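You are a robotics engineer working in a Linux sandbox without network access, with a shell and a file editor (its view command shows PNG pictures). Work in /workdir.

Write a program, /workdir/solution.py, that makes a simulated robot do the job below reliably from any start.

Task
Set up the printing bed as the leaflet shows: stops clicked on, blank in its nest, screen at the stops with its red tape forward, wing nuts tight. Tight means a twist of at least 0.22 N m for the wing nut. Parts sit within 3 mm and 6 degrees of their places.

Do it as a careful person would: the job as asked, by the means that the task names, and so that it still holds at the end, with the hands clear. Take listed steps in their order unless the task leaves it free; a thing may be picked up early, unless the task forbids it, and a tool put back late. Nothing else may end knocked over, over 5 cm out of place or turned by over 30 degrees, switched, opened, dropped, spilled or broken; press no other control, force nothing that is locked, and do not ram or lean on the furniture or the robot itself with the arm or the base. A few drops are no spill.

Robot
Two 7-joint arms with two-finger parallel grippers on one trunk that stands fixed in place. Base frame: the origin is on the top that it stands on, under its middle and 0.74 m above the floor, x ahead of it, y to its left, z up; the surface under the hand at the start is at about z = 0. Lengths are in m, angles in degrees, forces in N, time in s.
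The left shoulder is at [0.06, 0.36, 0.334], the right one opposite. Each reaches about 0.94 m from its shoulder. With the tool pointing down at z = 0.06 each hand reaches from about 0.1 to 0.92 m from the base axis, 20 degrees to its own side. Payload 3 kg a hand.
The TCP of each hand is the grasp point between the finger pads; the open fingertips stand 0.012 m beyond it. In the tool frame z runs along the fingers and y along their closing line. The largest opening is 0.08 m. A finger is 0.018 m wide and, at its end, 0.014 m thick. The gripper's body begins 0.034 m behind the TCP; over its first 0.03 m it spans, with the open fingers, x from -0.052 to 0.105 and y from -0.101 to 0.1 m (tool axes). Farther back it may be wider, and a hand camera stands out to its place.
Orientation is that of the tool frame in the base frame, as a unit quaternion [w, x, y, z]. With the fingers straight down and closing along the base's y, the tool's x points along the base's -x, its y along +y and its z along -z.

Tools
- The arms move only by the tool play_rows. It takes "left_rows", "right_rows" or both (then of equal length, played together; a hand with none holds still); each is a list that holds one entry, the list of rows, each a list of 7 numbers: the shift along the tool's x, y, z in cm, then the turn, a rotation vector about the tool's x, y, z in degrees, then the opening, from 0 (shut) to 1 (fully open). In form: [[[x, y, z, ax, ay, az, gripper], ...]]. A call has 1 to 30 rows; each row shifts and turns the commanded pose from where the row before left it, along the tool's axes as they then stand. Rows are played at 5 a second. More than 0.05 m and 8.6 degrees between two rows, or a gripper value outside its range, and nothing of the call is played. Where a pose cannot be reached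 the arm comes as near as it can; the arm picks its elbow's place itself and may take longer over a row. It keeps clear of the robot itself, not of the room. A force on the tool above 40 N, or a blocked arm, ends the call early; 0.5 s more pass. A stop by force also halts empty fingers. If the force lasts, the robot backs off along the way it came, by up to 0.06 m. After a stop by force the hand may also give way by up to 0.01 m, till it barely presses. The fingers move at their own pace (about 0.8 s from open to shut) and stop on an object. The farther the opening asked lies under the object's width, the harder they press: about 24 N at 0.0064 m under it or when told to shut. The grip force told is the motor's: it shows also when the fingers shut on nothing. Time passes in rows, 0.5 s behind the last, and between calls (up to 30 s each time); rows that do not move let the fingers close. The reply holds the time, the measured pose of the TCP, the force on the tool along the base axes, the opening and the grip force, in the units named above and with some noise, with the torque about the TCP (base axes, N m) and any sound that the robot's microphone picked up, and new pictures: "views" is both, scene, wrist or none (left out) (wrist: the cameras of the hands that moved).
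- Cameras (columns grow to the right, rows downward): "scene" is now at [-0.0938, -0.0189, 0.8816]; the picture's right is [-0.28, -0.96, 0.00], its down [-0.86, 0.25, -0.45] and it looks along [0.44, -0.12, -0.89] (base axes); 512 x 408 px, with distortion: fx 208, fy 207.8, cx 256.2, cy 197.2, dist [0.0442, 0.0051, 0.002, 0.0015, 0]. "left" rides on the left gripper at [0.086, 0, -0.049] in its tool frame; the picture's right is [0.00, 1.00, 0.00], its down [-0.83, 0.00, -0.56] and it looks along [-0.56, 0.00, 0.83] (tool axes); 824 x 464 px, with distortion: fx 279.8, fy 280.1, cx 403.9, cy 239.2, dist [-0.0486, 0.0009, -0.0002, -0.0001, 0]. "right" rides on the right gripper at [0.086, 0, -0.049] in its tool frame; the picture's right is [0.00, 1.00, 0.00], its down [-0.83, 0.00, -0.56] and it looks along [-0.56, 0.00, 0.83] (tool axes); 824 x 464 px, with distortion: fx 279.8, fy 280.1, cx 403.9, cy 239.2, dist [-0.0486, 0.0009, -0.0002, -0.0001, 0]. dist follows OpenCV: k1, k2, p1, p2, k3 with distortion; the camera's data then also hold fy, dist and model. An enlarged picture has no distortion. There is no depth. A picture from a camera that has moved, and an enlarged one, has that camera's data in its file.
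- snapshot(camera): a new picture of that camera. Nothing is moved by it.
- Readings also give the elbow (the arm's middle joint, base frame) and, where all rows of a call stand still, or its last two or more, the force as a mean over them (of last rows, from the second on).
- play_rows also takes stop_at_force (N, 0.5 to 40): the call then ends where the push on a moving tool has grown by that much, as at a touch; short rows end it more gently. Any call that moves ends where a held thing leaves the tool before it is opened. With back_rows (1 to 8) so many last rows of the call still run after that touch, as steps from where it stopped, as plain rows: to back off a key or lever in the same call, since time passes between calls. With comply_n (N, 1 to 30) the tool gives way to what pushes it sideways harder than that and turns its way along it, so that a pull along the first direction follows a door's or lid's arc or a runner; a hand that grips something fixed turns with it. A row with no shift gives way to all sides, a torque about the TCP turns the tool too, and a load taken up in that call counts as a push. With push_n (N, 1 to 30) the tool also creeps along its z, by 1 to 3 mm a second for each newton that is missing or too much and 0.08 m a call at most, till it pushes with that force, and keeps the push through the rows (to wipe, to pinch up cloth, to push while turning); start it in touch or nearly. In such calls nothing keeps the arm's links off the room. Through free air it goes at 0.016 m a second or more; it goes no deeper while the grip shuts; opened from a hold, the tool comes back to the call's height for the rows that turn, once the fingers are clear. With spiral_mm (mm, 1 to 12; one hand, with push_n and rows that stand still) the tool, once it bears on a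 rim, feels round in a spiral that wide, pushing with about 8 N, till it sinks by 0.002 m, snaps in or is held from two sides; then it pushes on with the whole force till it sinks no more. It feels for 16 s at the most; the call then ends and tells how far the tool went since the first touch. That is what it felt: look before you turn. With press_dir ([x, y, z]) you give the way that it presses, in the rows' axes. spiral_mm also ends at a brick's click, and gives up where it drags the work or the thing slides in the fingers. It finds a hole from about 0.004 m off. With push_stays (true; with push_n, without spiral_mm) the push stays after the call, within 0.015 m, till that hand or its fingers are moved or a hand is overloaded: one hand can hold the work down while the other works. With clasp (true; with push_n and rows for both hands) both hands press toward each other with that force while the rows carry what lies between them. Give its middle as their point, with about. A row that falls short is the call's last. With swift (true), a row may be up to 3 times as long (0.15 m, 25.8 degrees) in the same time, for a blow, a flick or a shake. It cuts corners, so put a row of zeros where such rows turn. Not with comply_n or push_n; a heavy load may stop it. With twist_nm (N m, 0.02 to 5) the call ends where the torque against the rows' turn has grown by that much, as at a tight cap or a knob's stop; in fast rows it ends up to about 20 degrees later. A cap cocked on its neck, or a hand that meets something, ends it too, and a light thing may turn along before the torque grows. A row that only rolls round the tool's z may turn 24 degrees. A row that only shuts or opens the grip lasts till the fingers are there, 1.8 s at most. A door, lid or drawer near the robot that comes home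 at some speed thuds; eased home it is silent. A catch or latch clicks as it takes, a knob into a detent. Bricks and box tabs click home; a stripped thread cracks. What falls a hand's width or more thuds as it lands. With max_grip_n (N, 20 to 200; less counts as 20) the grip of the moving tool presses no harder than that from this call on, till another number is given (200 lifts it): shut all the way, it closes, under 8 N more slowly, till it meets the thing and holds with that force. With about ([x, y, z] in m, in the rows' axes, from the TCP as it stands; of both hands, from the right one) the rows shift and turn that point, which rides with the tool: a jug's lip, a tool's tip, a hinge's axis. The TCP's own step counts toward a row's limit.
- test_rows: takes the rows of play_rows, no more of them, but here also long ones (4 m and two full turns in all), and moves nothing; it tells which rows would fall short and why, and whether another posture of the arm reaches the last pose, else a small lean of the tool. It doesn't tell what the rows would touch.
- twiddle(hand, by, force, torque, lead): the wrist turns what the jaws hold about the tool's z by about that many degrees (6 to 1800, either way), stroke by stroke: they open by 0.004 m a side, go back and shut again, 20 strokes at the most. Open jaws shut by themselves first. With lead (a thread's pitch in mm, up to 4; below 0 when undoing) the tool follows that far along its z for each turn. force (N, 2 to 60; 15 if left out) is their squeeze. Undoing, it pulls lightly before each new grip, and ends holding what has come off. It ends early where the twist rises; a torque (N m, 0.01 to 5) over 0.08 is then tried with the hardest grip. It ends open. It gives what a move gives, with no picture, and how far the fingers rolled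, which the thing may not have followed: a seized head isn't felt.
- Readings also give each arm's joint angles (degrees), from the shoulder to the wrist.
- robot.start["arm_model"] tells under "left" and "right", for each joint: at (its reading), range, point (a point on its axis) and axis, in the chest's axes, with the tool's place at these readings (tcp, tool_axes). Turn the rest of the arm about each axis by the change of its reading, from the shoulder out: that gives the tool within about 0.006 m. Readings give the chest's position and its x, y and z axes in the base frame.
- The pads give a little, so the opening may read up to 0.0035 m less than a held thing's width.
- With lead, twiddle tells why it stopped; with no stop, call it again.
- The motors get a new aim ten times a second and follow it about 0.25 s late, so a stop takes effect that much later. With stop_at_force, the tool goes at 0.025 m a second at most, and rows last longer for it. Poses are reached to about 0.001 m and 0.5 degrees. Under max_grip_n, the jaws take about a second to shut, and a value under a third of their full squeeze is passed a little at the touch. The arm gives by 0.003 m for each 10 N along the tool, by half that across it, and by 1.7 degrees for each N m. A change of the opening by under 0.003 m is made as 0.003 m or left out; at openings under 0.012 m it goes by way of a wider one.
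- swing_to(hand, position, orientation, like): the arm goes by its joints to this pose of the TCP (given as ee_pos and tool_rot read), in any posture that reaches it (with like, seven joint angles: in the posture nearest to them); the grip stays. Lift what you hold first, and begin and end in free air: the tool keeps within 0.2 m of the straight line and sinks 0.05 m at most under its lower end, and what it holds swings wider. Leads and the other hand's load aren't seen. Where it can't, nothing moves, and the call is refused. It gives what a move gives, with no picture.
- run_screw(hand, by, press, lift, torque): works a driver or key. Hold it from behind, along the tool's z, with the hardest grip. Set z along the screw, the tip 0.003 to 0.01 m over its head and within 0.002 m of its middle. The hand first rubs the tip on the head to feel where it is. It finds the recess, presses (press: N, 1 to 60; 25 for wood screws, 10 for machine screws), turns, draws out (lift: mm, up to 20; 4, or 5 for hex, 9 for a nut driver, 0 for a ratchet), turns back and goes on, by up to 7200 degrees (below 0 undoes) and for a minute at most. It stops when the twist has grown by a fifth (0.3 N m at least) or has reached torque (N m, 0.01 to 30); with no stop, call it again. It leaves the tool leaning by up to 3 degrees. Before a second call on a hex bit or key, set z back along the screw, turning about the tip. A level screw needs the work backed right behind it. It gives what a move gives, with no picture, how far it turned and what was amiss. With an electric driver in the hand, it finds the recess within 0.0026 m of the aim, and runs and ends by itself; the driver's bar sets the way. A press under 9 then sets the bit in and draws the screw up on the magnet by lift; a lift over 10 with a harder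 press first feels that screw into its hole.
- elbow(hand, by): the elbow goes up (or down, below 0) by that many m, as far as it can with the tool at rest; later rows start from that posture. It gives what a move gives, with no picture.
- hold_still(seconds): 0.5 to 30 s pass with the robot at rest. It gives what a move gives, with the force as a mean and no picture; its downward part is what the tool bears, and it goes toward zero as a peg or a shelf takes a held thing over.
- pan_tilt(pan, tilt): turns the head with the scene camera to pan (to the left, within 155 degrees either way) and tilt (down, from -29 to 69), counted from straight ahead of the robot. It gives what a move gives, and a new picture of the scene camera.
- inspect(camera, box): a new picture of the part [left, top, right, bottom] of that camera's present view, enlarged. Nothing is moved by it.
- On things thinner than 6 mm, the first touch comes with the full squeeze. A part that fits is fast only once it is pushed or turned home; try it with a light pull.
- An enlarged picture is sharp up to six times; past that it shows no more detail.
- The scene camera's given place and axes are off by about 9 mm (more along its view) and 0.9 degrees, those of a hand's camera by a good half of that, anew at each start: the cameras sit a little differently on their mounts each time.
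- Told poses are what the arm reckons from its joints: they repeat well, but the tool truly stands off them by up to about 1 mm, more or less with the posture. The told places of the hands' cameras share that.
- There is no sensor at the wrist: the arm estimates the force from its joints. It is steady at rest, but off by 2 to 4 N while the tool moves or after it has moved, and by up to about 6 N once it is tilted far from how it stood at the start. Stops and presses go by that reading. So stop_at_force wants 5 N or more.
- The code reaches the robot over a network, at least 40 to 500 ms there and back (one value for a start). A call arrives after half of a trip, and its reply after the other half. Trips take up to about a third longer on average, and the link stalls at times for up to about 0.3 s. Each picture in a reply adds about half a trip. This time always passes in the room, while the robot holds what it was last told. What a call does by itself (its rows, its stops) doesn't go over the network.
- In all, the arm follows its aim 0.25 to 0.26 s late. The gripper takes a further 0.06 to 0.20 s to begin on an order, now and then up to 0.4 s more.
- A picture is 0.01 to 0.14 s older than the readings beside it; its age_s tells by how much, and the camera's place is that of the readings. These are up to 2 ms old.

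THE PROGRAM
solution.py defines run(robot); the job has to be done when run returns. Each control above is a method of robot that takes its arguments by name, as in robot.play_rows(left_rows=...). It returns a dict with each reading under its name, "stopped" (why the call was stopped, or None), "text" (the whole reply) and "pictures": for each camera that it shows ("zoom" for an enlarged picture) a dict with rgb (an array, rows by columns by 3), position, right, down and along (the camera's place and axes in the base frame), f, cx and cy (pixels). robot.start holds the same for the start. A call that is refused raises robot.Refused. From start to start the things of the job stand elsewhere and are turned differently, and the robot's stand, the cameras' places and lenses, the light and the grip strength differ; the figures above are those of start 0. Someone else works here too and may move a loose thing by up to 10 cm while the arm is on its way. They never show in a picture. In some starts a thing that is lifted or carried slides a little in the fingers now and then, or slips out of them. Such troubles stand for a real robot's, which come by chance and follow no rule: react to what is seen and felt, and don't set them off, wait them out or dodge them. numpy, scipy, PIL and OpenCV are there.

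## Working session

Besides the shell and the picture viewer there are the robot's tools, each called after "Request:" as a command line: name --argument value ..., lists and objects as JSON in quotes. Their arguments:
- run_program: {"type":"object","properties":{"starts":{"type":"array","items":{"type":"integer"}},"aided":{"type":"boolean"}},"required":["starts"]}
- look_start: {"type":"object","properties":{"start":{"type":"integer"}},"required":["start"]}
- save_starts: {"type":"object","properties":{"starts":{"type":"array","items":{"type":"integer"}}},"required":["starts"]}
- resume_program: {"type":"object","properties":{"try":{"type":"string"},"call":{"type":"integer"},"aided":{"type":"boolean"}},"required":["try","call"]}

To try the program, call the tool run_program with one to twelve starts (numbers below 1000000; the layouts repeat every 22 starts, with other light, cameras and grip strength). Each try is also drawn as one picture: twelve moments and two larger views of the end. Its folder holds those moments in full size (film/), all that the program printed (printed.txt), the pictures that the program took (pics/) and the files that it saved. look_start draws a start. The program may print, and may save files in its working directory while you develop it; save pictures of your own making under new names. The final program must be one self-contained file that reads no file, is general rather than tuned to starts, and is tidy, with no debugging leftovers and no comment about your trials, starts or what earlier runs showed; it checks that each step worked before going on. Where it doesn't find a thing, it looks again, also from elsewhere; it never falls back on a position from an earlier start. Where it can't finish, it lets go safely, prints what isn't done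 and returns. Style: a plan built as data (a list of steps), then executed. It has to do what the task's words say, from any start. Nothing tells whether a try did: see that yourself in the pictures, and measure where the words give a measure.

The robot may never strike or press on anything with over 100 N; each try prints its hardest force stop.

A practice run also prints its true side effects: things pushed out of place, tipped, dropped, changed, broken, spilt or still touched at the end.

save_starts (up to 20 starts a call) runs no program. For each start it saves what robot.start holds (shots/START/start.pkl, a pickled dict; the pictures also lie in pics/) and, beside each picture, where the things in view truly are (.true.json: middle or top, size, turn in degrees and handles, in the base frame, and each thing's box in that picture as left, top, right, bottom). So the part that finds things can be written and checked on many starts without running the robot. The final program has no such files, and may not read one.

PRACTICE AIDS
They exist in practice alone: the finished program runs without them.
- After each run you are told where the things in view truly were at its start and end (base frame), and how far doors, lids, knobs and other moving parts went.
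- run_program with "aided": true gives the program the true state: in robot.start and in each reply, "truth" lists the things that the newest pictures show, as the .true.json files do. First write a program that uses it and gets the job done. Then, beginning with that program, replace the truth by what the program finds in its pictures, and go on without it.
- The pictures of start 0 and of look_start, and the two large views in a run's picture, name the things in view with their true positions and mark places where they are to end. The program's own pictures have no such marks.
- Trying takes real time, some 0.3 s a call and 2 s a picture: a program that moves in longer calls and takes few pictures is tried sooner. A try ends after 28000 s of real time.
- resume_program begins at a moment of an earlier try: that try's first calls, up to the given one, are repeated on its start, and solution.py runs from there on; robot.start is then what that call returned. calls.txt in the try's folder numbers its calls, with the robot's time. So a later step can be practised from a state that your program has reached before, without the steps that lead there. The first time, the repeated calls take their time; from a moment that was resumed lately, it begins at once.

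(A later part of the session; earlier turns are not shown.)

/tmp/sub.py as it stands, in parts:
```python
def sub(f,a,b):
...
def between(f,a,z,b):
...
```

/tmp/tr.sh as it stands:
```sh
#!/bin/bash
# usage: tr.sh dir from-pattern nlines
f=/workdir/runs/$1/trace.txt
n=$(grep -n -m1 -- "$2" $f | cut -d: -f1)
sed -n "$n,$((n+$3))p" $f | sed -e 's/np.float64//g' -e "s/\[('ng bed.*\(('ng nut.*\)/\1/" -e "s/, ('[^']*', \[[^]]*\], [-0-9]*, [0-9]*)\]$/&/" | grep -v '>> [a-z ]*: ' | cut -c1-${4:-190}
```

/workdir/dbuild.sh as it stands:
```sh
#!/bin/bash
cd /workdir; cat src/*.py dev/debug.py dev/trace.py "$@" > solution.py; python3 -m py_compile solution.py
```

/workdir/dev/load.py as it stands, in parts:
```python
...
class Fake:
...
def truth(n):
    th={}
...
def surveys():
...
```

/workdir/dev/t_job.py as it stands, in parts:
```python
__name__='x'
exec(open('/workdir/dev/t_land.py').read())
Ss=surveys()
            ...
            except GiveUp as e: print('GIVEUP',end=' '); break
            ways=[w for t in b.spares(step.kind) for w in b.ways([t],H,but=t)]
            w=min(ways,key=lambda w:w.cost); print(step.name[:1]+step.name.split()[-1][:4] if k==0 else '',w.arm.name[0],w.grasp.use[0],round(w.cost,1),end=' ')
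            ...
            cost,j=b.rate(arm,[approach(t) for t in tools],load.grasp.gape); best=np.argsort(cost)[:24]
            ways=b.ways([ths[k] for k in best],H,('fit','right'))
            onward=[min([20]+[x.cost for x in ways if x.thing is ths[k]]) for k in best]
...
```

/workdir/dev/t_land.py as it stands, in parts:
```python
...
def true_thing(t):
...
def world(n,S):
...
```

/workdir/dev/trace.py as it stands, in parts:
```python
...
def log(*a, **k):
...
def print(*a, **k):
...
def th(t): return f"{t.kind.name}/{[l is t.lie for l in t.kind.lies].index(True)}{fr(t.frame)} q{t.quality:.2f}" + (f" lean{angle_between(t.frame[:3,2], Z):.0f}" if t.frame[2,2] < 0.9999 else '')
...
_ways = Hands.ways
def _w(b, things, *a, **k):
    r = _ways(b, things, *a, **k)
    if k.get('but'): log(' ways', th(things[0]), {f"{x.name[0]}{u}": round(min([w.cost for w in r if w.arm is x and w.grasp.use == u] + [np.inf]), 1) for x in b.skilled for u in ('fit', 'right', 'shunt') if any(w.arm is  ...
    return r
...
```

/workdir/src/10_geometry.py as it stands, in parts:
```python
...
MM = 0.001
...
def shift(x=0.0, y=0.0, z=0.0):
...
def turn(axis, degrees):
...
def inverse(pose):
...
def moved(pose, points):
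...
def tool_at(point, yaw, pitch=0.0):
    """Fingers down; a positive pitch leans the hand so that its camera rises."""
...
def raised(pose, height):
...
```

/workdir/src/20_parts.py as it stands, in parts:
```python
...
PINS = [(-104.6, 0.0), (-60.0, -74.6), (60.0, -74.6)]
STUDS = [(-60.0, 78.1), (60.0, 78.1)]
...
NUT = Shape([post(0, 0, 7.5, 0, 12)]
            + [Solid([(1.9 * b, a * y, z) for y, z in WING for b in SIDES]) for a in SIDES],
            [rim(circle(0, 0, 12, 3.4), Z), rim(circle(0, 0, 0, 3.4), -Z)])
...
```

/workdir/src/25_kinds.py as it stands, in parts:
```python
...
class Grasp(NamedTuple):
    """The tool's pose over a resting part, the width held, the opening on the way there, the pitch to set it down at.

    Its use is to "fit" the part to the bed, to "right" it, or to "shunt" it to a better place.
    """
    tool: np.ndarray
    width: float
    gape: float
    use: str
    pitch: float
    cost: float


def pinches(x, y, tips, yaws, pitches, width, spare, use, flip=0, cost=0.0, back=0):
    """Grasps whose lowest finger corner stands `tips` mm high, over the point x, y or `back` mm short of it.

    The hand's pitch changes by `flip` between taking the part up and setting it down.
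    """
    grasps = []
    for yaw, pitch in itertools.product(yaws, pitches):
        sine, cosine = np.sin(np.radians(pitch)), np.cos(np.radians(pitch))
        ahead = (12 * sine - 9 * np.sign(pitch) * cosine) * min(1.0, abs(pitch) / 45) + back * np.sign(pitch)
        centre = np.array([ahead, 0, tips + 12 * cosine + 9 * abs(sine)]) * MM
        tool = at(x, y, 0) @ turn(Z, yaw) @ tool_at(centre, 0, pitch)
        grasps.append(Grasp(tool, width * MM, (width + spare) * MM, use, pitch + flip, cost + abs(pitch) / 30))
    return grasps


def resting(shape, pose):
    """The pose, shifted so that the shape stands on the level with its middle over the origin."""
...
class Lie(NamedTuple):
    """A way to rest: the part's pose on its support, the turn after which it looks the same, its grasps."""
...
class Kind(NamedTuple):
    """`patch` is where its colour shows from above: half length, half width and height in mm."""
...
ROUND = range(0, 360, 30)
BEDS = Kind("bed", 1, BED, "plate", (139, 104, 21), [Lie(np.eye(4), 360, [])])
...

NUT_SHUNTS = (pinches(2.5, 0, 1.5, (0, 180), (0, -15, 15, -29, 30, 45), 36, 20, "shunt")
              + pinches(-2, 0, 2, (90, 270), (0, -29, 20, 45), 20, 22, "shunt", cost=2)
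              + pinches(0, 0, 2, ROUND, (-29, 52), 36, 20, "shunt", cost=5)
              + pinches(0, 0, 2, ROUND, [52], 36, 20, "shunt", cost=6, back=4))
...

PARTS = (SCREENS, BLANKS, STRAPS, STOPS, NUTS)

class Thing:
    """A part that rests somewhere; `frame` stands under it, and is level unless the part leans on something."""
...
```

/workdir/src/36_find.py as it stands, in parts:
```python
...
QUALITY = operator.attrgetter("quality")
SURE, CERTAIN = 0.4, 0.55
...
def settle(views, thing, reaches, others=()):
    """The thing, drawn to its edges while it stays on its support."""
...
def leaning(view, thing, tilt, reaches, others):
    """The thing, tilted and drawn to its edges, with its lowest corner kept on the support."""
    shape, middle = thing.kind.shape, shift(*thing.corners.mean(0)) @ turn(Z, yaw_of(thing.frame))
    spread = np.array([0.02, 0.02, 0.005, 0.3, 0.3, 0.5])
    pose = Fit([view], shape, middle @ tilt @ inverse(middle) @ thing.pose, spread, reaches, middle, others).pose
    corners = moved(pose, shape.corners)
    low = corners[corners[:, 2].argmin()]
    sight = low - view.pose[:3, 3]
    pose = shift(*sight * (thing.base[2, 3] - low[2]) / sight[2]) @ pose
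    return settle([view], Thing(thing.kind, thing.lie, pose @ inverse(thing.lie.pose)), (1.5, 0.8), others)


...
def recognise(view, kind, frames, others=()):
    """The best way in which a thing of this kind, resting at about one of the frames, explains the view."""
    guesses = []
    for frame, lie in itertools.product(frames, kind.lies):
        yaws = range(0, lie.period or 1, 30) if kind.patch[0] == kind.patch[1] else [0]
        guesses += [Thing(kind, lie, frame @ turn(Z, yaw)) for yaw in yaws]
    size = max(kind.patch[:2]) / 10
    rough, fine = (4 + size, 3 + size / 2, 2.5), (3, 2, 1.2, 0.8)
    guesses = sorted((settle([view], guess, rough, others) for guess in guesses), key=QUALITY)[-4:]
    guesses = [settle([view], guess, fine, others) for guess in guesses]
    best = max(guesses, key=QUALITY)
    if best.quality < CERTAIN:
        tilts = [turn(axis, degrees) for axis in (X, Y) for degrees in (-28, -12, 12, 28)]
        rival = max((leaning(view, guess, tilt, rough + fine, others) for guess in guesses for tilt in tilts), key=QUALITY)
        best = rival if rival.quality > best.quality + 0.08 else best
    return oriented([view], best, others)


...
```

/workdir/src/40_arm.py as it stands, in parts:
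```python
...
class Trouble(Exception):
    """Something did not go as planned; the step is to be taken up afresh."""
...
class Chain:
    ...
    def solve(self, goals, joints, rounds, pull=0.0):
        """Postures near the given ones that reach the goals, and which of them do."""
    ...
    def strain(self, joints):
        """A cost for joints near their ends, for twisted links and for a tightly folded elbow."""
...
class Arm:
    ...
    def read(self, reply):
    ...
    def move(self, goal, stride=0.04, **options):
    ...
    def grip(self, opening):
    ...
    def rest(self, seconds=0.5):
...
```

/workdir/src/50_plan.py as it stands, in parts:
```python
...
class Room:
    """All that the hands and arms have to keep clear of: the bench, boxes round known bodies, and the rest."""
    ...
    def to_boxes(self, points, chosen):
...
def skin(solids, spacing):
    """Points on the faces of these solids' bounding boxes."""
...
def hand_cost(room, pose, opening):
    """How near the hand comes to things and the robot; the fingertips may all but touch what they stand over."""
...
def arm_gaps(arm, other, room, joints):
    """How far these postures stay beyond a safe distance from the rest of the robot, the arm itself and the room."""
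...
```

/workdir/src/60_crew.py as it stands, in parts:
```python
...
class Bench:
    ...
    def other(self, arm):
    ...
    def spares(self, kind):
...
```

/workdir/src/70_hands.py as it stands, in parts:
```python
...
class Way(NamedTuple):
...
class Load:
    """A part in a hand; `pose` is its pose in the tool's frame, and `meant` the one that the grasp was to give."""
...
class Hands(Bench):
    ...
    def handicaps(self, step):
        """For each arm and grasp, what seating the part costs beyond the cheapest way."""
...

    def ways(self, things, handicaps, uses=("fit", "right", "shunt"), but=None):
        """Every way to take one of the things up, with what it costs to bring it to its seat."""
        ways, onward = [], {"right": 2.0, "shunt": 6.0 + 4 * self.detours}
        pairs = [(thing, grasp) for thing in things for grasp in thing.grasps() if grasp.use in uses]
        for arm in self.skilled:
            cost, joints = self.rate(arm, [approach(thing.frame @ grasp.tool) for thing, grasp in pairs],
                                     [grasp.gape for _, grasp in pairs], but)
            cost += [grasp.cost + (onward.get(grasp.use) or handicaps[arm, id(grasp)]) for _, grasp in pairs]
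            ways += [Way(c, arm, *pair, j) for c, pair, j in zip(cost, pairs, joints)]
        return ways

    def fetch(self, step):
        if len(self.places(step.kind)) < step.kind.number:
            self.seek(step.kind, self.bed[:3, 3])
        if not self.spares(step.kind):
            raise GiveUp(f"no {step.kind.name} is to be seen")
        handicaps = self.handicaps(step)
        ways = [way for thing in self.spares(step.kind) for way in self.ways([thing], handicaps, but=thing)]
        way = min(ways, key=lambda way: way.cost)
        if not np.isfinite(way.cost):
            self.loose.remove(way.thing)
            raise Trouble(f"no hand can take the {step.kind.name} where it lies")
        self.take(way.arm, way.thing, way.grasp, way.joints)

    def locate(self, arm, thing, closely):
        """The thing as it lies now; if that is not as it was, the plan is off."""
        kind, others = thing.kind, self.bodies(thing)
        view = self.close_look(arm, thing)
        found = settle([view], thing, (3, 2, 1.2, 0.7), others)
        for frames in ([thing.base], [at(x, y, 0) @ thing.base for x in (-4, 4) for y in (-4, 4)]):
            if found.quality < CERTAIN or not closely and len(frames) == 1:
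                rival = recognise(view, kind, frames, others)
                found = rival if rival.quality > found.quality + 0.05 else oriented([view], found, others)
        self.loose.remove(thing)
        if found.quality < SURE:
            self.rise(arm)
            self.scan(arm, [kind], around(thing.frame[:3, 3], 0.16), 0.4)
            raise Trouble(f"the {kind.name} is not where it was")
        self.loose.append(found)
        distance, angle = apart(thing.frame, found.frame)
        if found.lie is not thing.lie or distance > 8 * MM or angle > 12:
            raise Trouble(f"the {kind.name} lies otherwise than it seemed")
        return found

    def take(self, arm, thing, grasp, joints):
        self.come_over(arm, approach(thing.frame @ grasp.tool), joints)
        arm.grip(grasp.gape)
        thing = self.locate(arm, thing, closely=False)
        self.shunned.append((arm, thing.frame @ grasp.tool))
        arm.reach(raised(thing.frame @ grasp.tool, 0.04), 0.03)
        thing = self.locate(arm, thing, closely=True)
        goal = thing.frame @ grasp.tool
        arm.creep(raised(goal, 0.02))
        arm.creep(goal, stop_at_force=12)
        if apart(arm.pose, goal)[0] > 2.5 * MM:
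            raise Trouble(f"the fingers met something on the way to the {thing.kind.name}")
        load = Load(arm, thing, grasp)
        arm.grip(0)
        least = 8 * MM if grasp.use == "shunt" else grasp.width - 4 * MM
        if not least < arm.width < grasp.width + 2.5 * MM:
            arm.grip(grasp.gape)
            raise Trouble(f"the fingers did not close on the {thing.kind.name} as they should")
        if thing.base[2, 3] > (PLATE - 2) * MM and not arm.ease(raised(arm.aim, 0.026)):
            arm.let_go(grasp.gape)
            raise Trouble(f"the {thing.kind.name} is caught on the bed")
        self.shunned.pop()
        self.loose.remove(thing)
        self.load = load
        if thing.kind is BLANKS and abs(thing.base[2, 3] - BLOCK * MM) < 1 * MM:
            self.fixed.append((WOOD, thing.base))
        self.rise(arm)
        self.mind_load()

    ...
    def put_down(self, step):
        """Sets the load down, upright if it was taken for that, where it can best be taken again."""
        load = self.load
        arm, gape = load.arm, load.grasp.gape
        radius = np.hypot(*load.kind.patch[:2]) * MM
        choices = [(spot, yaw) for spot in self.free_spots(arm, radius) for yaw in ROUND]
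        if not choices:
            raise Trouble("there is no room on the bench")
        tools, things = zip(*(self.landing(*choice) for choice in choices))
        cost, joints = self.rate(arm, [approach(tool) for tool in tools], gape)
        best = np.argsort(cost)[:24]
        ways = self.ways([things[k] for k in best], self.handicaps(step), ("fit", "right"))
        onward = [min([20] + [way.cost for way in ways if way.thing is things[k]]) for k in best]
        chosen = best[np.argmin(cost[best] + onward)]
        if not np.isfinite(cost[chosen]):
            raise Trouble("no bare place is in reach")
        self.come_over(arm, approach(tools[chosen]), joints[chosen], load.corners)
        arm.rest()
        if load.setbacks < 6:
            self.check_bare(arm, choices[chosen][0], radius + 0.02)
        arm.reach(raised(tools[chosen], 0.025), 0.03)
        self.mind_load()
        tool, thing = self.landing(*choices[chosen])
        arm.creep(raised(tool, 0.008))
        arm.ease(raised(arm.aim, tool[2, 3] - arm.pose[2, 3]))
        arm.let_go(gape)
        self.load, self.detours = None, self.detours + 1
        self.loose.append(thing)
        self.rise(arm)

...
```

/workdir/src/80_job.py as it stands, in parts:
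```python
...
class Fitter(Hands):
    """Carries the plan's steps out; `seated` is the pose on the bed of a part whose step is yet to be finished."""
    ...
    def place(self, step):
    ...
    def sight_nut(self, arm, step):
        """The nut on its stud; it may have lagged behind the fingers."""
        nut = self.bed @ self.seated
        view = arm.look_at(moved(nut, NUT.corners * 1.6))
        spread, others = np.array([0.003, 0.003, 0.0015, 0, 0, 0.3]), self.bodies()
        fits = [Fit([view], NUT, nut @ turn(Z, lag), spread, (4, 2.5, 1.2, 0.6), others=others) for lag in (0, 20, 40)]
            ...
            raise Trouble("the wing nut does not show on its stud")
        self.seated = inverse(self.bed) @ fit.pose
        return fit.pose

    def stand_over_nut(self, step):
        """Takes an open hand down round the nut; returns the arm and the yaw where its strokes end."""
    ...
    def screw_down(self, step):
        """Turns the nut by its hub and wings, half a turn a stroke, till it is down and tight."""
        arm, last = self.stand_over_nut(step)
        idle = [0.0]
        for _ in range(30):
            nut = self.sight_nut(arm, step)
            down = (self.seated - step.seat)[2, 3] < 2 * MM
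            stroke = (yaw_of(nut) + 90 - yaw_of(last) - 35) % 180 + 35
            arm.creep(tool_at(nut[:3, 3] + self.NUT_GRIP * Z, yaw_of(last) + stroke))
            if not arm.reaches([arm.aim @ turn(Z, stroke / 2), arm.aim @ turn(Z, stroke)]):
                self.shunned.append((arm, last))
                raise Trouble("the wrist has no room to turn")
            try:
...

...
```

```bash
cd /workdir; for s in 0 3 4 12 1 20 6 10; do echo == $s; cut -c1-220 runs/028_start$s/printed.txt | tail -14; done; sed -n 205,216p runs/028_start0/calls.txt | cut -c1-260
```

```text
== 0
(180, -12, -0.5, 0, 0) lie 3 off 0.9 F 3.2 [34.3, 34.3, 34.3, 34.2, 34.2] [(-17, 0.43), (-17, 0.42)] 
(180, -27, -0.5, 0, 0) lie 3 off 0.8 F 2.2 [34.3, 34.3, 34.3, 34.3, 34.3] [(-16, 0.62), (-16, 0.61)] 
(0, 38, -0.5, 6, 0) lie 3 off 0.8 F 1.4 [34.7, 34.7, 34.7, 34.7, 34.7] [(14, 0.59), (14, 0.59)] 
(0, 38, 1.5, 0, 31.5) lie 3 off -1.3 F -0.3 [34.8, 34.8, 34.8, 34.7, 34.7] [(17, 0.62), (18, 0.62)] 
(0, 52, -0.5, 0, 0) lie 3 off 0.8 F 2.3 [34.7, 34.5, 34.3, 34.3, 34.3] [(13, 0.66), (12, 0.64)] 
(0, 38, -0.5, 0, 0) lie 3 off 0.9 F 0.0 [34.3, 34.3, 34.3, 34.3, 34.3] [(18, 0.64), (19, 0.62)] 
(0, 45, -0.5, 0, 0) lie 3 off 0.7 F 3.3 [34.5, 34.5, 34.5, 34.3, 34.3] [(12, 0.54), (12, 0.55)] 
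(0, 38, -0.5, 0, 31.5) lie 3 off 1.0 F 1.8 [34.7, 34.7, 34.7, 34.7, 34.7] [(18, 0.62), (18, 0.63)] 
(0, 30, -0.5, 0, 0) lie 3 off 0.7 F 1.0 [34.3, 34.3, 34.3, 34.3, 34.3] [(19, 0.6), (19, 0.61)] 
grip 18.5
== 3
(0, 30, -0.5, 0, 0) lie 3 off 0.8 F 3.1 [34.3, 34.3, 34.3, 34.3, 34.3] [(17, 0.54), (17, 0.52)] 
(180, -12, -0.5, 0, 0) lie 3 off 0.6 F 2.6 [34.1, 34.1, 34.1, 34.1, 34.1] [(-17, 0.45), (-18, 0.44)] 
(180, -27, -0.5, 0, 0) lie 3 off 1.0 F 2.4 [34.3, 34.1, 34.1, 34.1, 34.1] [(-16, 0.53), (-16, 0.5)] 
(0, 38, -0.5, 6, 0) lie 3 off 0.7 F 2.3 [34.5, 34.5, 34.5, 34.5, 34.5] [(15, 0.54), (15, 0.53)] 
(0, 38, 1.5, 0, 31.5) lie 3 off -0.6 F 0.9 [34.5, 34.5, 34.5, 34.5, 34.5] [(4, 0.33), (4, 0.31)] 
(0, 52, -0.5, 0, 0) lie 3 off 0.5 F 1.9 [34.1, 34.1, 34.1, 34.1, 34.1] [(14, 0.73), (14, 0.72)] 
(0, 38, -0.5, 0, 0) lie 3 off 0.8 F 0.5 [34.1, 34.1, 34.1, 34.1, 34.1] [(19, 0.6), (19, 0.59)] 
(0, 45, -0.5, 0, 0) lie 3 off 0.7 F 2.0 [34.3, 34.3, 34.3, 34.3, 34.3] [(9, 0.5), (10, 0.5)] 
(0, 38, -0.5, 0, 31.5) lie 3 off 0.9 F 6.0 [34.5, 34.5, 34.5, 34.5, 34.5] [(18, 0.6), (18, 0.59)] 
grip 21.5
== 4
(180, -12, -0.5, 0, 0) lie 3 off 1.1 F 4.1 [33.6, 33.6, 33.6, 33.6, 33.6] [(-18, 0.7), (-18, 0.69)] 
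(180, -27, -0.5, 0, 0) lie 3 off 0.8 F 5.8 [34.0, 34.0, 34.0, 34.0, 34.0] [(-17, 0.73), (-18, 0.72)] 
(0, 38, -0.5, 6, 0) lie 3 off 0.8 F 3.5 [34.0, 34.0, 34.0, 34.0, 34.0] [(12, 0.55), (12, 0.56)] 
(0, 38, 1.5, 0, 31.5) lie 3 off 0.2 F 0.5 [34.4, 34.4, 34.4, 34.4, 34.4] [(17, 0.59), (17, 0.59)] 
(0, 52, -0.5, 0, 0) lie 3 off 0.7 F 4.0 [34.0, 34.0, 34.0, 34.0, 34.0] [(16, 0.74), (16, 0.73)] 
(0, 38, -0.5, 0, 0) lie 3 off 0.7 F 0.8 [34.0, 34.0, 34.0, 34.0, 34.0] [(17, 0.58), (17, 0.57)] 
(0, 45, -0.5, 0, 0) lie 3 off 0.7 F 5.8 [34.0, 34.0, 34.0, 34.0, 34.0] [(17, 0.63), (18, 0.63)] 
(0, 38, -0.5, 0, 31.5) lie 3 off 0.8 F 5.8 [34.4, 34.4, 34.4, 34.4, 34.4] [(18, 0.58), (18, 0.58)] 
(0, 30, -0.5, 0, 0) lie 3 off 0.9 F 3.8 [34.0, 34.0, 34.0, 34.0, 34.0] [(16, 0.54), (16, 0.53)] 
grip 32.1
== 12
(0, 52, -0.5, 0, 0) lie 3 off 0.6 F 1.1 [34.1, 34.1, 34.0, 34.0, 34.0] [(15, 0.62), (15, 0.62)] 
(0, 38, -0.5, 0, 0) lie 3 off 0.8 F -2.6 [34.1, 34.1, 34.1, 34.1, 34.1] [(17, 0.56), (17, 0.57)] 
(0, 45, -0.5, 0, 0) lie 3 off 1.1 F -0.2 [34.3, 34.3, 34.3, 34.2, 34.2] [(19, 0.43), (19, 0.42)] 
(0, 38, -0.5, 0, 31.5) lie 3 off 0.9 F -1.4 [34.6, 34.6, 34.6, 34.6, 34.6] [(20, 0.42), (21, 0.43)] 
(0, 30, -0.5, 0, 0) lie 3 off 0.9 F 0.9 [34.1, 34.1, 34.1, 34.1, 34.1] [(17, 0.63), (17, 0.64)] 
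(180, -12, -0.5, 0, 0) lie 3 off 0.7 F 3.2 [34.1, 34.1, 34.1, 34.0, 34.0] [(-17, 0.54), (-18, 0.54)] 
(180, -27, -0.5, 0, 0) lie 3 off 0.6 F 2.4 [33.8, 33.8, 33.8, 33.8, 33.8] [(-18, 0.72), (-19, 0.72)] 
(0, 38, -0.5, 6, 0) lie 3 off 0.6 F 1.9 [34.8, 34.8, 34.8, 34.8, 34.8] [(10, 0.49), (10, 0.5)] 
(0, 38, 1.5, 0, 31.5) lie 3 off 0.5 F -1.2 [34.6, 34.6, 34.6, 34.6, 34.6] [(16, 0.54), (17, 0.53)] 
grip 25.4
== 1
(0, 52, -0.5, 0, 0) lie 3 off 0.4 F -0.3 [34.2, 34.2, 34.2, 34.2, 34.2] [(16, 0.76), (16, 0.77)] 
(0, 38, -0.5, 0, 0) lie 3 off 0.3 F 1.2 [34.5, 34.5, 34.5, 34.5, 34.5] [(16, 0.64), (16, 0.64)] 
(0, 45, -0.5, 0, 0) lie 3 off 0.4 F 3.5 [34.2, 34.2, 34.2, 34.2, 34.2] [(7, 0.45), (10, 0.37)] 
(0, 38, -0.5, 0, 31.5) lie 3 off 0.6 F 2.2 [34.8, 34.8, 34.8, 34.8, 34.8] [(17, 0.64), (18, 0.65)] 
(0, 30, -0.5, 0, 0) lie 3 off 0.4 F 0.5 [34.2, 34.2, 34.2, 34.2, 34.2] [(17, 0.66), (18, 0.65)] 
(180, -12, -0.5, 0, 0) lie 3 off 0.3 F 1.8 [34.2, 34.2, 34.2, 34.2, 34.2] [(-17, 0.71), (-18, 0.72)] 
(180, -27, -0.5, 0, 0) lie 3 off 0.4 F 1.1 [34.2, 34.2, 34.2, 34.2, 34.2] [(-18, 0.73), (-18, 0.7)] 
(0, 38, -0.5, 6, 0) lie 3 off 0.4 F 2.6 [34.8, 34.8, 34.8, 34.8, 34.8] [(11, 0.58), (11, 0.58)] 
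(0, 38, 1.5, 0, 31.5) lie 3 off -0.5 F 0.8 [34.8, 34.8, 34.8, 34.8, 34.8] [(17, 0.63), (17, 0.64)] 
grip 20.5
== 20
(0, 30, -0.5, 0, 0) lie 2 off 0.8 F 3.9 [34.3, 34.3, 34.3, 34.3, 34.3] [(-18, 0.61), (-18, 0.61)] 
(180, -12, -0.5, 0, 0) lie 2 off 1.2 F 5.3 [34.2, 34.2, 34.2, 34.2, 34.2] [(17, 0.66), (17, 0.65)] 
(180, -27, -0.5, 0, 0) lie 2 off 0.8 F 2.3 [34.3, 34.3, 34.3, 34.3, 34.3] [(16, 0.76), (16, 0.76)] 
(0, 38, -0.5, 6, 0) lie 2 off 0.9 F 1.3 [34.8, 34.8, 34.8, 34.8, 34.8] [(-11, 0.57), (-11, 0.57)] 
(0, 38, 1.5, 0, 31.5) lie 2 off 0.1 F -0.1 [34.7, 34.7, 34.7, 34.7, 34.7] [(-19, 0.63), (-19, 0.63)] 
(0, 52, -0.5, 0, 0) lie 3 off 0.6 F 3.1 [34.2, 34.2, 34.2, 34.2, 34.2] [(12, 0.69), (12, 0.67)] 
(0, 38, -0.5, 0, 0) lie 3 off 0.8 F 4.2 [34.3, 34.3, 34.3, 34.3, 34.3] [(17, 0.65), (16, 0.65)] 
(0, 45, -0.5, 0, 0) lie 3 off 0.9 F 1.6 [34.3, 34.3, 34.3, 34.3, 34.3] [(0, 0.48), (12, 0.42)] 
(0, 38, -0.5, 0, 31.5) lie 3 off 0.9 F 3.6 [34.7, 34.7, 34.7, 34.7, 34.7] [(17, 0.66), (17, 0.66)] 
grip 21.2
== 6
  File "solution.py", line 1990, in run
    if b.load: b.put_down(step); break
               ~~~~~~~~~~^^^^^^
  File "solution.py", line 1890, in w
    r = orig(*a, **k); fn(r, *a, **k); return r
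  File "solution.py", line 1555, in put_down
    self.mind_load()
    ~~~~~~~~~~~~~~^^
  File "solution.py", line 1931, in _mind
    try: return _ml(b, view)
                ~~~^^^^^^^^^
  File "solution.py", line 1490, in mind_load
    raise Trouble(f"the {load.kind.name} has slipped out of the fingers")
<run_path>.Trouble: the wing nut has slipped out of the fingers
== 10
  File "solution.py", line 1990, in run
    if b.load: b.put_down(step); break
               ~~~~~~~~~~^^^^^^
  File "solution.py", line 1890, in w
    r = orig(*a, **k); fn(r, *a, **k); return r
  File "solution.py", line 1555, in put_down
    self.mind_load()
    ~~~~~~~~~~~~~~^^
  File "solution.py", line 1931, in _mind
    try: return _ml(b, view)
                ~~~^^^^^^^^^
  File "solution.py", line 1490, in mind_load
    raise Trouble(f"the {load.kind.name} has slipped out of the fingers")
<run_path>.Trouble: the wing nut has slipped out of the fingers
205 323.2 s swing_to
206 323.4 s test_rows
207 324.5 s play_rows
208 326.1 s play_rows
209 326.3 s inspect
210 327.9 s play_rows
211 329.3 s play_rows
212 331.2 s play_rows
213 332.3 s play_rows
214 332.5 s inspect
215 334.1 s play_rows
216 337.7 s hold_still
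```

```bash
cd /workdir; for s in 6 10; do echo == $s; /tmp/tr.sh 028_start$s TAKE 22 230; done
```

```text
== 6
[  99.9 #57] TAKE left wing nut/1(155.5,-231.5,0.0 y55.3) q0.54 shunt tool (155.9,-231.0,15.4 y-124.7 p15)
[ 105.5 #58]  swing right True (380.0,-360.0,600.0 y-0.0 p-20) [ -2 -23   1 100   0 123  -1] off plan 1.0
[ 107.8 #59]  swing left True (460.8,14.2,375.8 y-65.4 p-3) [ 24  -2  15 113   5  74 -28] off plan 4.0
[ 109.9 #60]  swing left True (160.8,-223.8,155.4 y-124.7 p15) [ 56  20  23 126   8  26 -54] off plan 2.0
[ 111.7 #63]   recognise wing nut/1(152.9,-232.3,0.0 y56.5) q0.54
[ 111.7 #63]   located wing nut/1(152.9,-232.3,0.0 y56.5) q0.59 [('ng nut', [153, -231, 8], 146, 90), ('ng nut', [180, -406, 8], -65, 90)]
[ 117.8 #65]   recognise wing nut/1(153.3,-231.7,0.0 y56.4) q0.54
[ 117.8 #65]   recognise wing nut/1(153.3,-231.7,0.0 y56.4) q0.54
[ 117.8 #65]   located wing nut/1(153.3,-231.7,0.0 y56.4) q0.55 [('ng nut', [153, -231, 8], 146, 90), ('ng nut', [180, -406, 8], -65, 90)]
[ 141.3 #68]   shut 35.3 (153.5,-231.4,15.4 y-123.9 p15) F [-1.8  1.2 -0.7]
[ 142.9 #69]   stopped play_rows stopped in row 5 (left hand): the held thing left the tool; the commanded pose is now the measured one
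[ 142.9 #69] TROUBLE the left hand has lost its hold ('ng nut', [180, -406, 8], -65, 90)]
[ 142.9 #69] PUT DOWN
[ 149.8 #71]  swing left True (519.6,345.6,155.4 y-150.0 p15) [  31   10  -32  135   16   51 -162] off plan 2.0
[ 153.4 #75] TROUBLE the wing nut has slipped out of the fingers ('ng nut', [180, -406, 8], -65, 90)]
[ 153.4 #75]   held q0.53 w0.0 [0. 0. 0.] [ 0. -0. -0.] tilt 0.1
== 10
[  99.8 #55] TAKE left wing nut/1(237.8,-263.1,0.0 y-27.7) q0.56 shunt tool (238.3,-263.4,15.4 y-27.7 p-15)
[ 106.3 #56]  swing right True (380.0,-360.1,600.0 y-0.0 p-20) [ -2 -23   1 100   0 123  -1] off plan 1.0
[ 109.0 #57]  swing left True (492.7,35.7,412.2 y-16.1 p-16) [22  7 15 96  1 93 21] off plan 8.0
[ 111.9 #58]  swing left True (246.1,-267.5,155.4 y-27.7 p-15) [60 37 13 92  3 63 42] off plan 1.0
[ 113.9 #61]   recognise wing nut/1(239.2,-264.6,0.0 y-28.2) q0.61
[ 113.9 #61]   located wing nut/1(239.2,-264.6,0.0 y-28.2) q0.61 [('ng nut', [98, -220, 8], 18, 90), ('ng nut', [240, -265, 8], 62, 90)]
[ 117.7 #63]   located wing nut/1(239.0,-264.5,0.0 y-28.1) q0.64 [('ng nut', [98, -220, 8], 18, 90), ('ng nut', [240, -265, 8], 62, 90)]
[ 125.2 #66]   shut 35.2 (239.5,-265.5,16.6 y-28.1 p-15) F [-0.9 -0.1  2.2]
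[ 126.8 #67]   stopped play_rows stopped in row 4 (left hand): the held thing left the tool; the commanded pose is now the measured one
[ 126.8 #67] TROUBLE the left hand has lost its hold ('ng nut', [241, -262, 7], 62, 90)]
[ 126.8 #67] PUT DOWN
[ 132.9 #69]  swing left True (538.1,81.5,163.7 y-15.0 p-13) [ 30  20   0 115   0  58  15] off plan 2.0
[ 135.0 #70]  swing left True (481.6,466.1,155.9 y-0.0 p-15) [ -1   5 -12 139  -3  50 -11] off plan 2.0
[ 139.7 #74] TROUBLE the wing nut has slipped out of the fingers ('ng nut', [241, -262, 7], 62, 90)]
[ 139.7 #74]   held q0.64 w0.0 [ 0. -0.  0.] [-0. -0.  0.] tilt 0.1
```

```bash
cd /workdir; for d in runs/02[0-7]_start*; do echo "$d: $(grep -c 'TAKE' $d/trace.txt) takes; $(grep 'left the tool\|slipped out' $d/trace.txt | cut -c1-16 | tr '\n' ' ')"; done; grep -h -i "slip\|drop" runs/028_start6/*.txt runs/028_start10/*.txt | grep -v File | cut -c1-200 | head; ls runs/028_start6
```

```text
runs/020_start0: 14 takes; 
runs/020_start1: 12 takes; 
runs/020_start2: 33 takes; 
runs/020_start3: 13 takes; 
runs/020_start4: 23 takes; 
runs/020_start5: 3 takes; [ 254.3 #178]    [ 280.4 #189] TR [ 280.4 #189] >> 
runs/021_start2:  takes; 
runs/022_start4:  takes; 
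runs/023_start5:  takes; 
runs/024_start5:  takes; 
runs/025_start0: 6 takes; 
runs/025_start10: 13 takes; [ 880.7 #618]    [ 880.7 #621] TR [ 880.7 #621] >> 
runs/025_start11: 13 takes; 
runs/025_start2: 38 takes; [ 225.4 #186]    [ 236.8 #193] TR [ 236.8 #193] >> [ 309.4 #247]    [ 327.3 #257] TR [ 327.3 #257] >> 
runs/025_start6: 11 takes; 
runs/025_start7: 42 takes; 
runs/025_start8: 13 takes; 
runs/025_start9: 16 takes; [ 341.3 #225]    [ 342.9 #228] TR [ 342.9 #228] >> [ 564.5 #366]    [ 579.6 #376] TR [ 579.6 #376] >> 
runs/026_start0:  takes; 
runs/027_start0: 17 takes; 
runs/027_start2: 23 takes; [ 483.6 #399]    [ 575.5 #446]    [ 909.9 #711]    
runs/027_start7: 30 takes; [ 787.0 #654]    
runs/027_start9: 19 takes; [ 600.9 #390]    
    raise Trouble(f"the {load.kind.name} has slipped out of the fingers")
<run_path>.Trouble: the wing nut has slipped out of the fingers
[ 153.4 #75] TROUBLE the wing nut has slipped out of the fingers [('ng bed', [414, -137, 37], -1, 0), (' blank', [264, 113, 15], -88, 0), ('screen', [404, -405, 10], 45, 0), (' strap', [170, 93, 5], 1
    raise Trouble(f"the {load.kind.name} has slipped out of the fingers")
<run_path>.Trouble: the wing nut has slipped out of the fingers
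[ 139.7 #74] TROUBLE the wing nut has slipped out of the fingers [('ng bed', [382, -36, 37], -171, 0), (' blank', [258, 249, 15], -86, 0), ('screen', [441, -338, 10], -20, 0), (' strap', [124, 213, 5]
calls.txt
film
film.png
o001_rec87.jpg
o002_rec83.jpg
o003_rec78.jpg
o004_rec86.jpg
o005_rec90.jpg
o006_rec89.jpg
o007_rec54.jpg
o008_rec58.jpg
o009_rec76.jpg
o010_rec54.jpg
o011_rec54.jpg
o012_rec54.jpg
o013_pick.jpg
o014_trouble.jpg
o015_trouble.jpg
pics
printed.txt
solution.py
trace.txtgrep: runs/021_start2/trace.txt: No such file or directory
grep: runs/021_start2/trace.txt: No such file or directory
grep: runs/022_start4/trace.txt: No such file or directory
grep: runs/022_start4/trace.txt: No such file or directory
grep: runs/023_start5/trace.txt: No such file or directory
grep: runs/023_start5/trace.txt: No such file or directory
grep: runs/024_start5/trace.txt: No such file or directory
grep: runs/024_start5/trace.txt: No such file or directory
grep: runs/026_start0/trace.txt: No such file or directory
grep: runs/026_start0/trace.txt: No such file or directory
```

```bash
cd /workdir; rm -rf /tmp/src_028; cp -r src /tmp/src_028; cat > /tmp/e1.py <<'EOF'
exec(open('/tmp/sub.py').read())
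f='src/25_kinds.py'
sub(f,'''    Its use is to "fit" the part to the bed, to "right" it, or to "shunt" it to a better place.
    """''','''    Its use is to "fit" the part to the bed, to "right" it, or to "shunt" it to a better place.
    Before the jaws shut the hand sinks on by `dip`, so that the fingertips touch the support.
    """''')
sub(f,'''    cost: float


def pinches(x, y, tips, yaws, pitches, width, spare, use, flip=0, cost=0.0, back=0):''','''    cost: float
    dip: float


def pinches(x, y, tips, yaws, pitches, width, spare, use, flip=0, cost=0.0, back=0):''')
sub(f,'''    The hand's pitch changes by `flip` between taking the part up and setting it down.
    """
    grasps = []
''','''    The hand's pitch changes by `flip` between taking the part up and setting it down.
    """
    grasps, (tips, dip) = [], (tips, 0) if tips else (1.5, 2)
''')
sub(f,'''        grasps.append(Grasp(tool, width * MM, (width + spare) * MM, use, pitch + flip, cost + abs(pitch) / 30))''',
'''        grasps.append(Grasp(tool, width * MM, (width + spare) * MM, use, pitch + flip,
                            cost + abs(pitch) / 30, dip * MM))''')
between(f,'NUT_SHUNTS = (','PARTS = (','''NUT_SHUNTS = (pinches(2.5, 0, 0, (0, 180), (0, -15, 15, -29, 30, 45), 36, 20, "shunt")
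              + pinches(-2, 0, 0, (90, 270), (0, -29, 20, 45), 20, 22, "shunt", cost=2)
              + pinches(0, 0, 0, ROUND, (-29, 52), 36, 20, "shunt", cost=5)
              + pinches(0, 0, 0, ROUND, [52], 36, 20, "shunt", cost=6, back=4))
NUT_FLIPS = (pinches(2.5, 0, 0, [0], [45], 36, 20, "right", flip=-72)
             + pinches(2.5, 0, 0, [0], [38], 36, 20, "right", flip=-65)
             + pinches(2.5, 0, 0, [180], [-27], 36, 20, "right", flip=70, cost=0.5))

NUTS = Kind("wing nut", 2, NUT, "metal", (12, 12, 9), [
    Lie(np.eye(4), 180, pinches(0, 0, 3.5, (90, 270), [0], 15, 22, "fit")
        + pinches(0, 0, 6, (0, 180), (0, -29, 45), 36, 20, "shunt")
        + pinches(0, 0, 2, (90, 270), [-29, 45], 15, 22, "shunt")),
    *(Lie(resting(NUT, turn(Y, 90) @ turn(Z, roll)), 360, NUT_FLIPS + NUT_SHUNTS) for roll in (0, -16, 16)),
    Lie(resting(NUT, turn(Y, 122)), 360,
        pinches(3.5, 0, 0, [0], (10, 25, 45), 36, 20, "right", flip=-38)
        + pinches(3.5, 0, 0, [180], (-25, -10, 5), 36, 20, "right", flip=38) + NUT_SHUNTS),
    Lie(resting(NUT, turn(Y, 180)), 180,
        pinches(0, 0, 0, (0, 180), [45], 36, 20, "right", flip=-73)
        + pinches(0, 0, 0, (0, 180), [-28], 36, 20, "right", flip=73) + NUT_SHUNTS)])

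''')
open('/workdir/'+f,'a').write('''
    def snatches(self):
        """For a tight corner: pinches from every side and off its middle, with the jaws barely wider than it."""
        grasps = []
        for yaw, aside in itertools.product(range(0, 360, 15), (0, -6, 6)):
            corners = moved(inverse(self.base @ turn(Z, yaw)), self.corners) / MM
            low, high = corners.min(0), corners.max(0)
            x, y, _ = moved(turn(Z, yaw), (low + high) / 2 + aside * X)
            if (high - low)[1] < 70:
                grasps += pinches(x, y, 0, [yaw], (0, -25, 35), (high - low)[1], 8, "shunt", cost=abs(aside) / 3)
        return [grasp._replace(tool=inverse(self.frame) @ self.base @ grasp.tool) for grasp in grasps]
''')

f='src/36_find.py'
sub(f,'''    return settle([view], Thing(thing.kind, thing.lie, pose @ inverse(thing.lie.pose)), (1.5, 0.8), others)
''','''    rests = [(lie, pose @ turn(Z, yaw) @ inverse(lie.pose)) for lie in thing.kind.lies for yaw in (0, 180)]
    lie, frame = max(rests, key=lambda rest: rest[1][2, 2])
    return settle([view], Thing(thing.kind, lie, frame), (1.5, 0.8), others)


def is_beside(thing, others, gap):
    """Whether one of the other bodies stands up within this distance of the thing."""
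    points = moved(thing.pose, skin(thing.kind.shape.solids, 8 * MM))
    points[:, 2] = np.maximum(points[:, 2], thing.base[2, 3] + 1.5 * MM)
    room = Room(list(others))
    tops = room.halves[:, 2] - room.backs[:, 2, 3]
    return room.to_boxes(points, tops > thing.base[2, 3] + 1 * MM).min(initial=1.0) < gap
''')
sub(f,'''    if best.quality < CERTAIN:
        tilts = [turn(axis, degrees) for axis in (X, Y) for degrees in (-28, -12, 12, 28)]
        rival = max((leaning(view, guess, tilt, rough + fine, others) for guess in guesses for tilt in tilts), key=QUALITY)
        best = rival if rival.quality > best.quality + 0.08 else best
''','''    if best.quality < CERTAIN and is_beside(best, others, 12 * MM):
        tilts = [turn(axis, degrees) for axis in (X, Y) for degrees in (-28, -12, 12, 28)]
        rivals = (leaning(view, guess, tilt, rough + fine, others) for guess in guesses for tilt in tilts)
        best = max([best, *(rival for rival in rivals
                            if rival.quality > best.quality + 0.08 and is_beside(rival, others, 3 * MM))], key=QUALITY)
''')

f='src/70_hands.py'
sub(f,'''    def ways(self, things, handicaps, uses=("fit", "right", "shunt"), but=None):
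        """Every way to take one of the things up, with what it costs to bring it to its seat."""
        ways, onward = [], {"right": 2.0, "shunt": 6.0 + 4 * self.detours}
        pairs = [(thing, grasp) for thing in things for grasp in thing.grasps() if grasp.use in uses]
        for arm in self.skilled:
''','''    def ways(self, pairs, handicaps, but=None):
        """The feasible ways to take a thing up by its grasp, with what it costs to bring it to its seat."""
        ways, onward = [], {"right": 2.0, "shunt": 6.0 + 4 * self.detours}
        for arm in self.skilled if pairs else []:
''')
sub(f,'''            ways += [Way(c, arm, *pair, j) for c, pair, j in zip(cost, pairs, joints)]
''','''            ways += [Way(c, arm, *pair, j) for c, pair, j in zip(cost, pairs, joints) if np.isfinite(c)]
''')
between(f,'        ways = [way for thing in self.spares(step.kind)','    def locate(','''        for grasps in (Thing.grasps, Thing.snatches):
            ways = [way for thing in self.spares(step.kind)
                    for way in self.ways([(thing, grasp) for grasp in grasps(thing)], handicaps, but=thing)]
            if ways:
                return self.take(*min(ways, key=lambda way: way.cost)[1:])
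        self.loose.remove(self.spares(step.kind)[0])
        raise Trouble(f"no hand can take the {step.kind.name} where it lies")

''')
sub(f,'''        load = Load(arm, thing, grasp)
        arm.grip(0)
''','''        if grasp.dip:
            arm.move(raised(arm.aim, (goal - arm.pose)[2, 3] - grasp.dip), 0.6 * MM)
        load = Load(arm, thing, grasp)
        arm.grip(0)
''')
sub(f,'''        ways = self.ways([things[k] for k in best], self.handicaps(step), ("fit", "right"))
''','''        pairs = [(things[k], grasp) for k in best for grasp in things[k].grasps() if grasp.use != "shunt"]
        ways = self.ways(pairs, self.handicaps(step))
''')

f='src/80_job.py'
sub(f,'''        self.seated = inverse(self.bed) @ fit.pose
        return fit.pose
''','''        self.bed = shift(*(fit.pose - self.bed @ step.seat)[:2, 3]) @ self.bed
        self.seated = inverse(self.bed) @ fit.pose
        return fit.pose
''')
sub(f,'''        """Turns the nut by its hub and wings, half a turn a stroke, till it is down and tight."""
        arm, last = self.stand_over_nut(step)
        idle = [0.0]
        for _ in range(30):
            nut = self.sight_nut(arm, step)
''','''        """Turns the nut by its hub and wings, half a turn a stroke, till it is down and tight.

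        Each grip leans a little toward where the stud stood at first, so that the loose bed does not wander.
        """
        arm, last = self.stand_over_nut(step)
        idle, anchor = [0.0], self.bed @ step.seat
        for _ in range(30):
            nut = self.sight_nut(arm, step)
            nut = shift(*np.clip((anchor - nut)[:2, 3], -1 * MM, 1 * MM)) @ nut
''')

f='dev/trace.py'
sub(f,'''def _w(b, things, *a, **k):
    r = _ways(b, things, *a, **k)
    if k.get('but'): log(' ways', th(things[0]),''','''def _w(b, things, *a, **k):
    r = _ways(b, things, *a, **k)
    if k.get('but'): log(' ways', th(k['but']), len(things),''')
f='dev/t_job.py'
sub(f,'''b.ways([t],H,but=t)]''','''b.ways([(t,g) for g in t.grasps()],H,but=t)]''')
sub(f,'''b.ways([ths[k] for k in best],H,('fit','right'))''','''b.ways([(ths[k],g) for k in best for g in ths[k].grasps() if g.use!='shunt'],H)''')
EOF
python3 /tmp/e1.py && sed -i 's/    """Grasps whose lowest finger corner stands `tips` mm high, over the point x, y or `back` mm short of it./    """Grasps whose lowest finger corner stands `tips` mm high, over the point x, y or `back` mm short of it./' src/25_kinds.py; cat dev/t_land.py; cat > /tmp/l5.py <<'EOF'
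__name__='x'
exec(open('/workdir/dev/t_land.py').read())
Ss=surveys(); n=5
rb=Fake(n); b=Fitter(rb); b.skilled=b.arms
arms,things,land,T=world(n,Ss[n])
b.land=land; b.bed=[t for t in things if t.kind is BEDS][0].frame; b.loose=[]
print(np.degrees(b.arms[0].chain.low),np.degrees(b.arms[0].chain.high))
print([s.corners.min(0) for s in land.walls.solids])
for s in STUDS:
    p=moved(b.bed,np.r_[s,76]*MM); print('stud',p)
    for arm in b.arms:
        rng=np.random.default_rng(0)
        for yaw in range(0,360,45):
            g=tool_at(p,yaw); seeds=rng.uniform(arm.chain.low,arm.chain.high,(400,7))
            j,ok=arm.chain.solve(np.repeat(g[None],400,0),seeds,60); j=j[ok]
            if not len(j): print(arm.name,yaw,'none'); continue
            gaps=arm_gaps(arm,b.other(arm),b.room(),j); k=gaps.min(1).argmax()
            print(arm.name,yaw,len(j),'hand',round(hand_cost(b.room(),g,0.048),1),np.degrees(j[k]).round(),gaps[k]*1000)
EOF
python3 /tmp/l5.py
```

```text
exec(open('/workdir/dev/load.py').read())
KN={'printing bed':BEDS,'register stop':STOPS,'sign blank':BLANKS,'printing screen':SCREENS,'clamp strap':STRAPS,'wing nut':NUTS}
def true_thing(t):
    k=KN[t['name']]; x,y=t['centre'][:2]
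    if k is BEDS: return Thing(k,k.lies[0],flat(x,y,t['yaw'])@shift(y=-0.012))
    if k is NUTS: return Thing(k,k.lies[1],flat(x,y,t['yaw']-90))
    return Thing(k,k.lies[0],flat(x,y,t['yaw'],0.012*(k is BLANKS)))
def world(n,S):
    T=things_of(S); rb=Fake(n); arms={k:Arm(rb,k) for k in ('left','right')}
    things=[true_thing(t) for t in T if t['name'] in KN]
    views=[arms[a].view(p) for a,p,_,_ in S]
    return arms,things,Land(views,[(t.kind.shape,t.pose) for t in things]),T
if __name__=='__main__':
  ims=[]
  for n,S in surveys().items():
    arms,things,land,T=world(n,S)
    im=np.zeros((*land.height.shape,3),np.uint8); im[...,1]=np.clip(land.bare*1500,0,200)+(land.bare>0)*40; im[...,2]=np.clip(land.height*800,0,255)
    im[...,0]=(land.walls.distance(land.points+[0,0,.1])<0)*160
    im=cv2.resize(im[::-1,::-1],None,fx=2,fy=2,interpolation=cv2.INTER_NEAREST); cv2.putText(im,str(n),(5,20),0,0.6,(255,255,255)); ims.append(im)
    lf=[t for t in T if t['name']=='printing leaflet'][0]; p=flat(*lf['centre'][:2],lf['yaw'])
    pts=moved(p,[[x,-0.0965+0.193*k,0.265*k] for x in (-.21,0,.21) for k in (0,.25,.5,.75,1)])
    print(n,[np.round(s.corners.min(0)[:2],2) for s in land.walls.solids][::2],land.walls.solids[1].corners.max(0)[1].round(2),(land.gaps(pts[None])[0]*1000).round())
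  sheet(ims,3)
[-164.  -99. -164.    6. -164.  -33. -209.] [164.  99. 164. 174. 164. 179. 119.]
[array([-0.3 ,  1.12,  0.  ]), array([-0.3 , -1.13,  0.  ]), array([ 0.79, -1.5 ,  0.  ])]
stud [0.367 0.414 0.076]
left 0 211 hand 0.2 [-30.   0.  20. 171.  -0.   9. -10.] [252.437  76.737  72.898]
left 45 215 hand 0.1 [-33.   0.  23. 171.  -0.   9.  35.] [252.549  73.331  72.88 ]
left 90 175 hand 0.0 [-31.   0.  21. 171.  -0.   9.  80.] [252.507  75.526  72.872]
left 135 224 hand 0.2 [-161.  -21.  143.  142. -148.  -24.  -91.] [254.75  146.621  72.8  ]
left 180 204 hand 0.2 [ -29.    0.   19.  171.   -0.    9. -190.] [252.42   78.278  72.901]
left 225 228 hand 0.1 [ -33.    0.   23.  171.   -0.    9. -145.] [252.51   73.814  72.922]
left 270 225 hand 0.0 [ -29.    0.   19.  171.   -0.    9. -100.] [252.38   78.399  72.927]
left 315 223 hand 0.2 [-32.   0.  22. 171.  -0.   9. -55.] [252.468  74.868  72.919]
right 0 none
right 45 none
right 90 none
right 135 none
right 180 none
right 225 none
right 270 none
right 315 none
stud [0.251 0.443 0.076]
left 0 41 hand 4.5 [ -49.    8.   33.  160.  161.  -14. -179.] [272.776  36.717  72.8  ]
left 45 47 hand inf [   2.    8.  -33.  159. -161.  -14. -184.] [261.335  34.617  72.797]
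left 90 50 hand 4.3 [-49.   8.  33. 160. 161. -14. -89.] [272.773  37.386  72.798]
left 135 44 hand inf [   2.    8.  -32.  159. -161.  -14.  -94.] [261.352  35.764  72.795]
left 180 51 hand 0.2 [   2.    8.  -32.  159. -161.  -14.  -49.] [261.351  71.389  72.795]
left 225 32 hand 0.1 [-49.   8.  33. 160. 161. -14.  46.] [272.767  71.298  72.798]
left 270 43 hand 4.3 [-49.   8.  33. 160. 161. -14.  91.] [272.754  37.436  72.796]
left 315 28 hand inf [   2.    8.  -33.  159. -161.  -14.   86.] [261.327  35.691  72.798]
right 0 none
right 45 none
right 90 none
right 135 none
right 180 none
right 225 none
right 270 none
right 315 none
```

```bash
cd /workdir; cat > /tmp/l5.py <<'EOF'
__name__='x'
exec(open('/workdir/dev/t_land.py').read())
Ss=surveys(); n=5
rb=Fake(n); b=Fitter(rb); b.skilled=b.arms
arms,things,land,T=world(n,Ss[n])
b.land=land; b.bed=[t for t in things if t.kind is BEDS][0].frame; b.loose=[]
arm=b.arms[0]
rng=np.random.default_rng(0)
for r in (0.19,0.208,0.23,0.25,0.27,0.29,0.31):
  for z in (0.076,0.19):
    p=np.array([0.06+r*np.cos(0.4),0.36+r*np.sin(0.4),z])
    g=tool_at(p,203); seeds=rng.uniform(arm.chain.low,arm.chain.high,(1500,7))
    j,ok=arm.chain.solve(np.repeat(g[None],1500,0),seeds,60); j=j[ok]
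    gaps=arm_gaps(arm,b.other(arm),b.room(),j).min(1); j=j[gaps>0]
    if not len(j): print(r,z,'none'); continue
    st=arm.chain.strain(j)-4*(np.abs(j[:,4])>np.radians(105))
    print(r,z,len(j),'min|j5|',np.degrees(j[np.abs(j[:,4]).argmin()]).round(),'best',np.degrees(j[st.argmin()]).round(),st.min().round(1))
for n in range(22):
    T=truth(n); t=[t for t in T if t['name']=='printing bed'][0]; bed=true_thing(t).frame
    print(n,[ [round(float(np.hypot(*(moved(bed,np.r_[s,0]*MM)[:2]-[0.06,y]))),2) for y in (0.36,-0.36)] for s in STUDS+PINS])
EOF
python3 /tmp/l5.py
```

```text
0.19 0.076 128 min|j5| [ 89. -15. -92. 171. 119. -17.  79.] best [-63.   7.  50. 164. 154. -13.  35.] 8.1Traceback (most recent call last):
  File "/tmp/l5.py", line 14, in <module>
    gaps=arm_gaps(arm,b.other(arm),b.room(),j).min(1); j=j[gaps>0]
         ~~~~~~~~^^^^^^^^^^^^^^^^^^^^^^^^^^^^^
  File "/workdir/src/50_plan.py", line 86, in arm_gaps
    to_room = room.gaps(centres[:, 7:]) - radii[7:] - np.r_[[0.04] * 6, [0.01] * 5]
              ~~~~~~~~~^^^^^^^^^^^^^^^^
  File "/workdir/src/50_plan.py", line 24, in gaps
    low, high = points.reshape(-1, 3).min(0), points.reshape(-1, 3).max(0)
                ~~~~~~~~~~~~~~~~~~~~~~~~~^^^
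    return umr_minimum(a, axis, None, out, keepdims, initial, where)
ValueError: zero-size array to reduction operation minimum which has no identity
```

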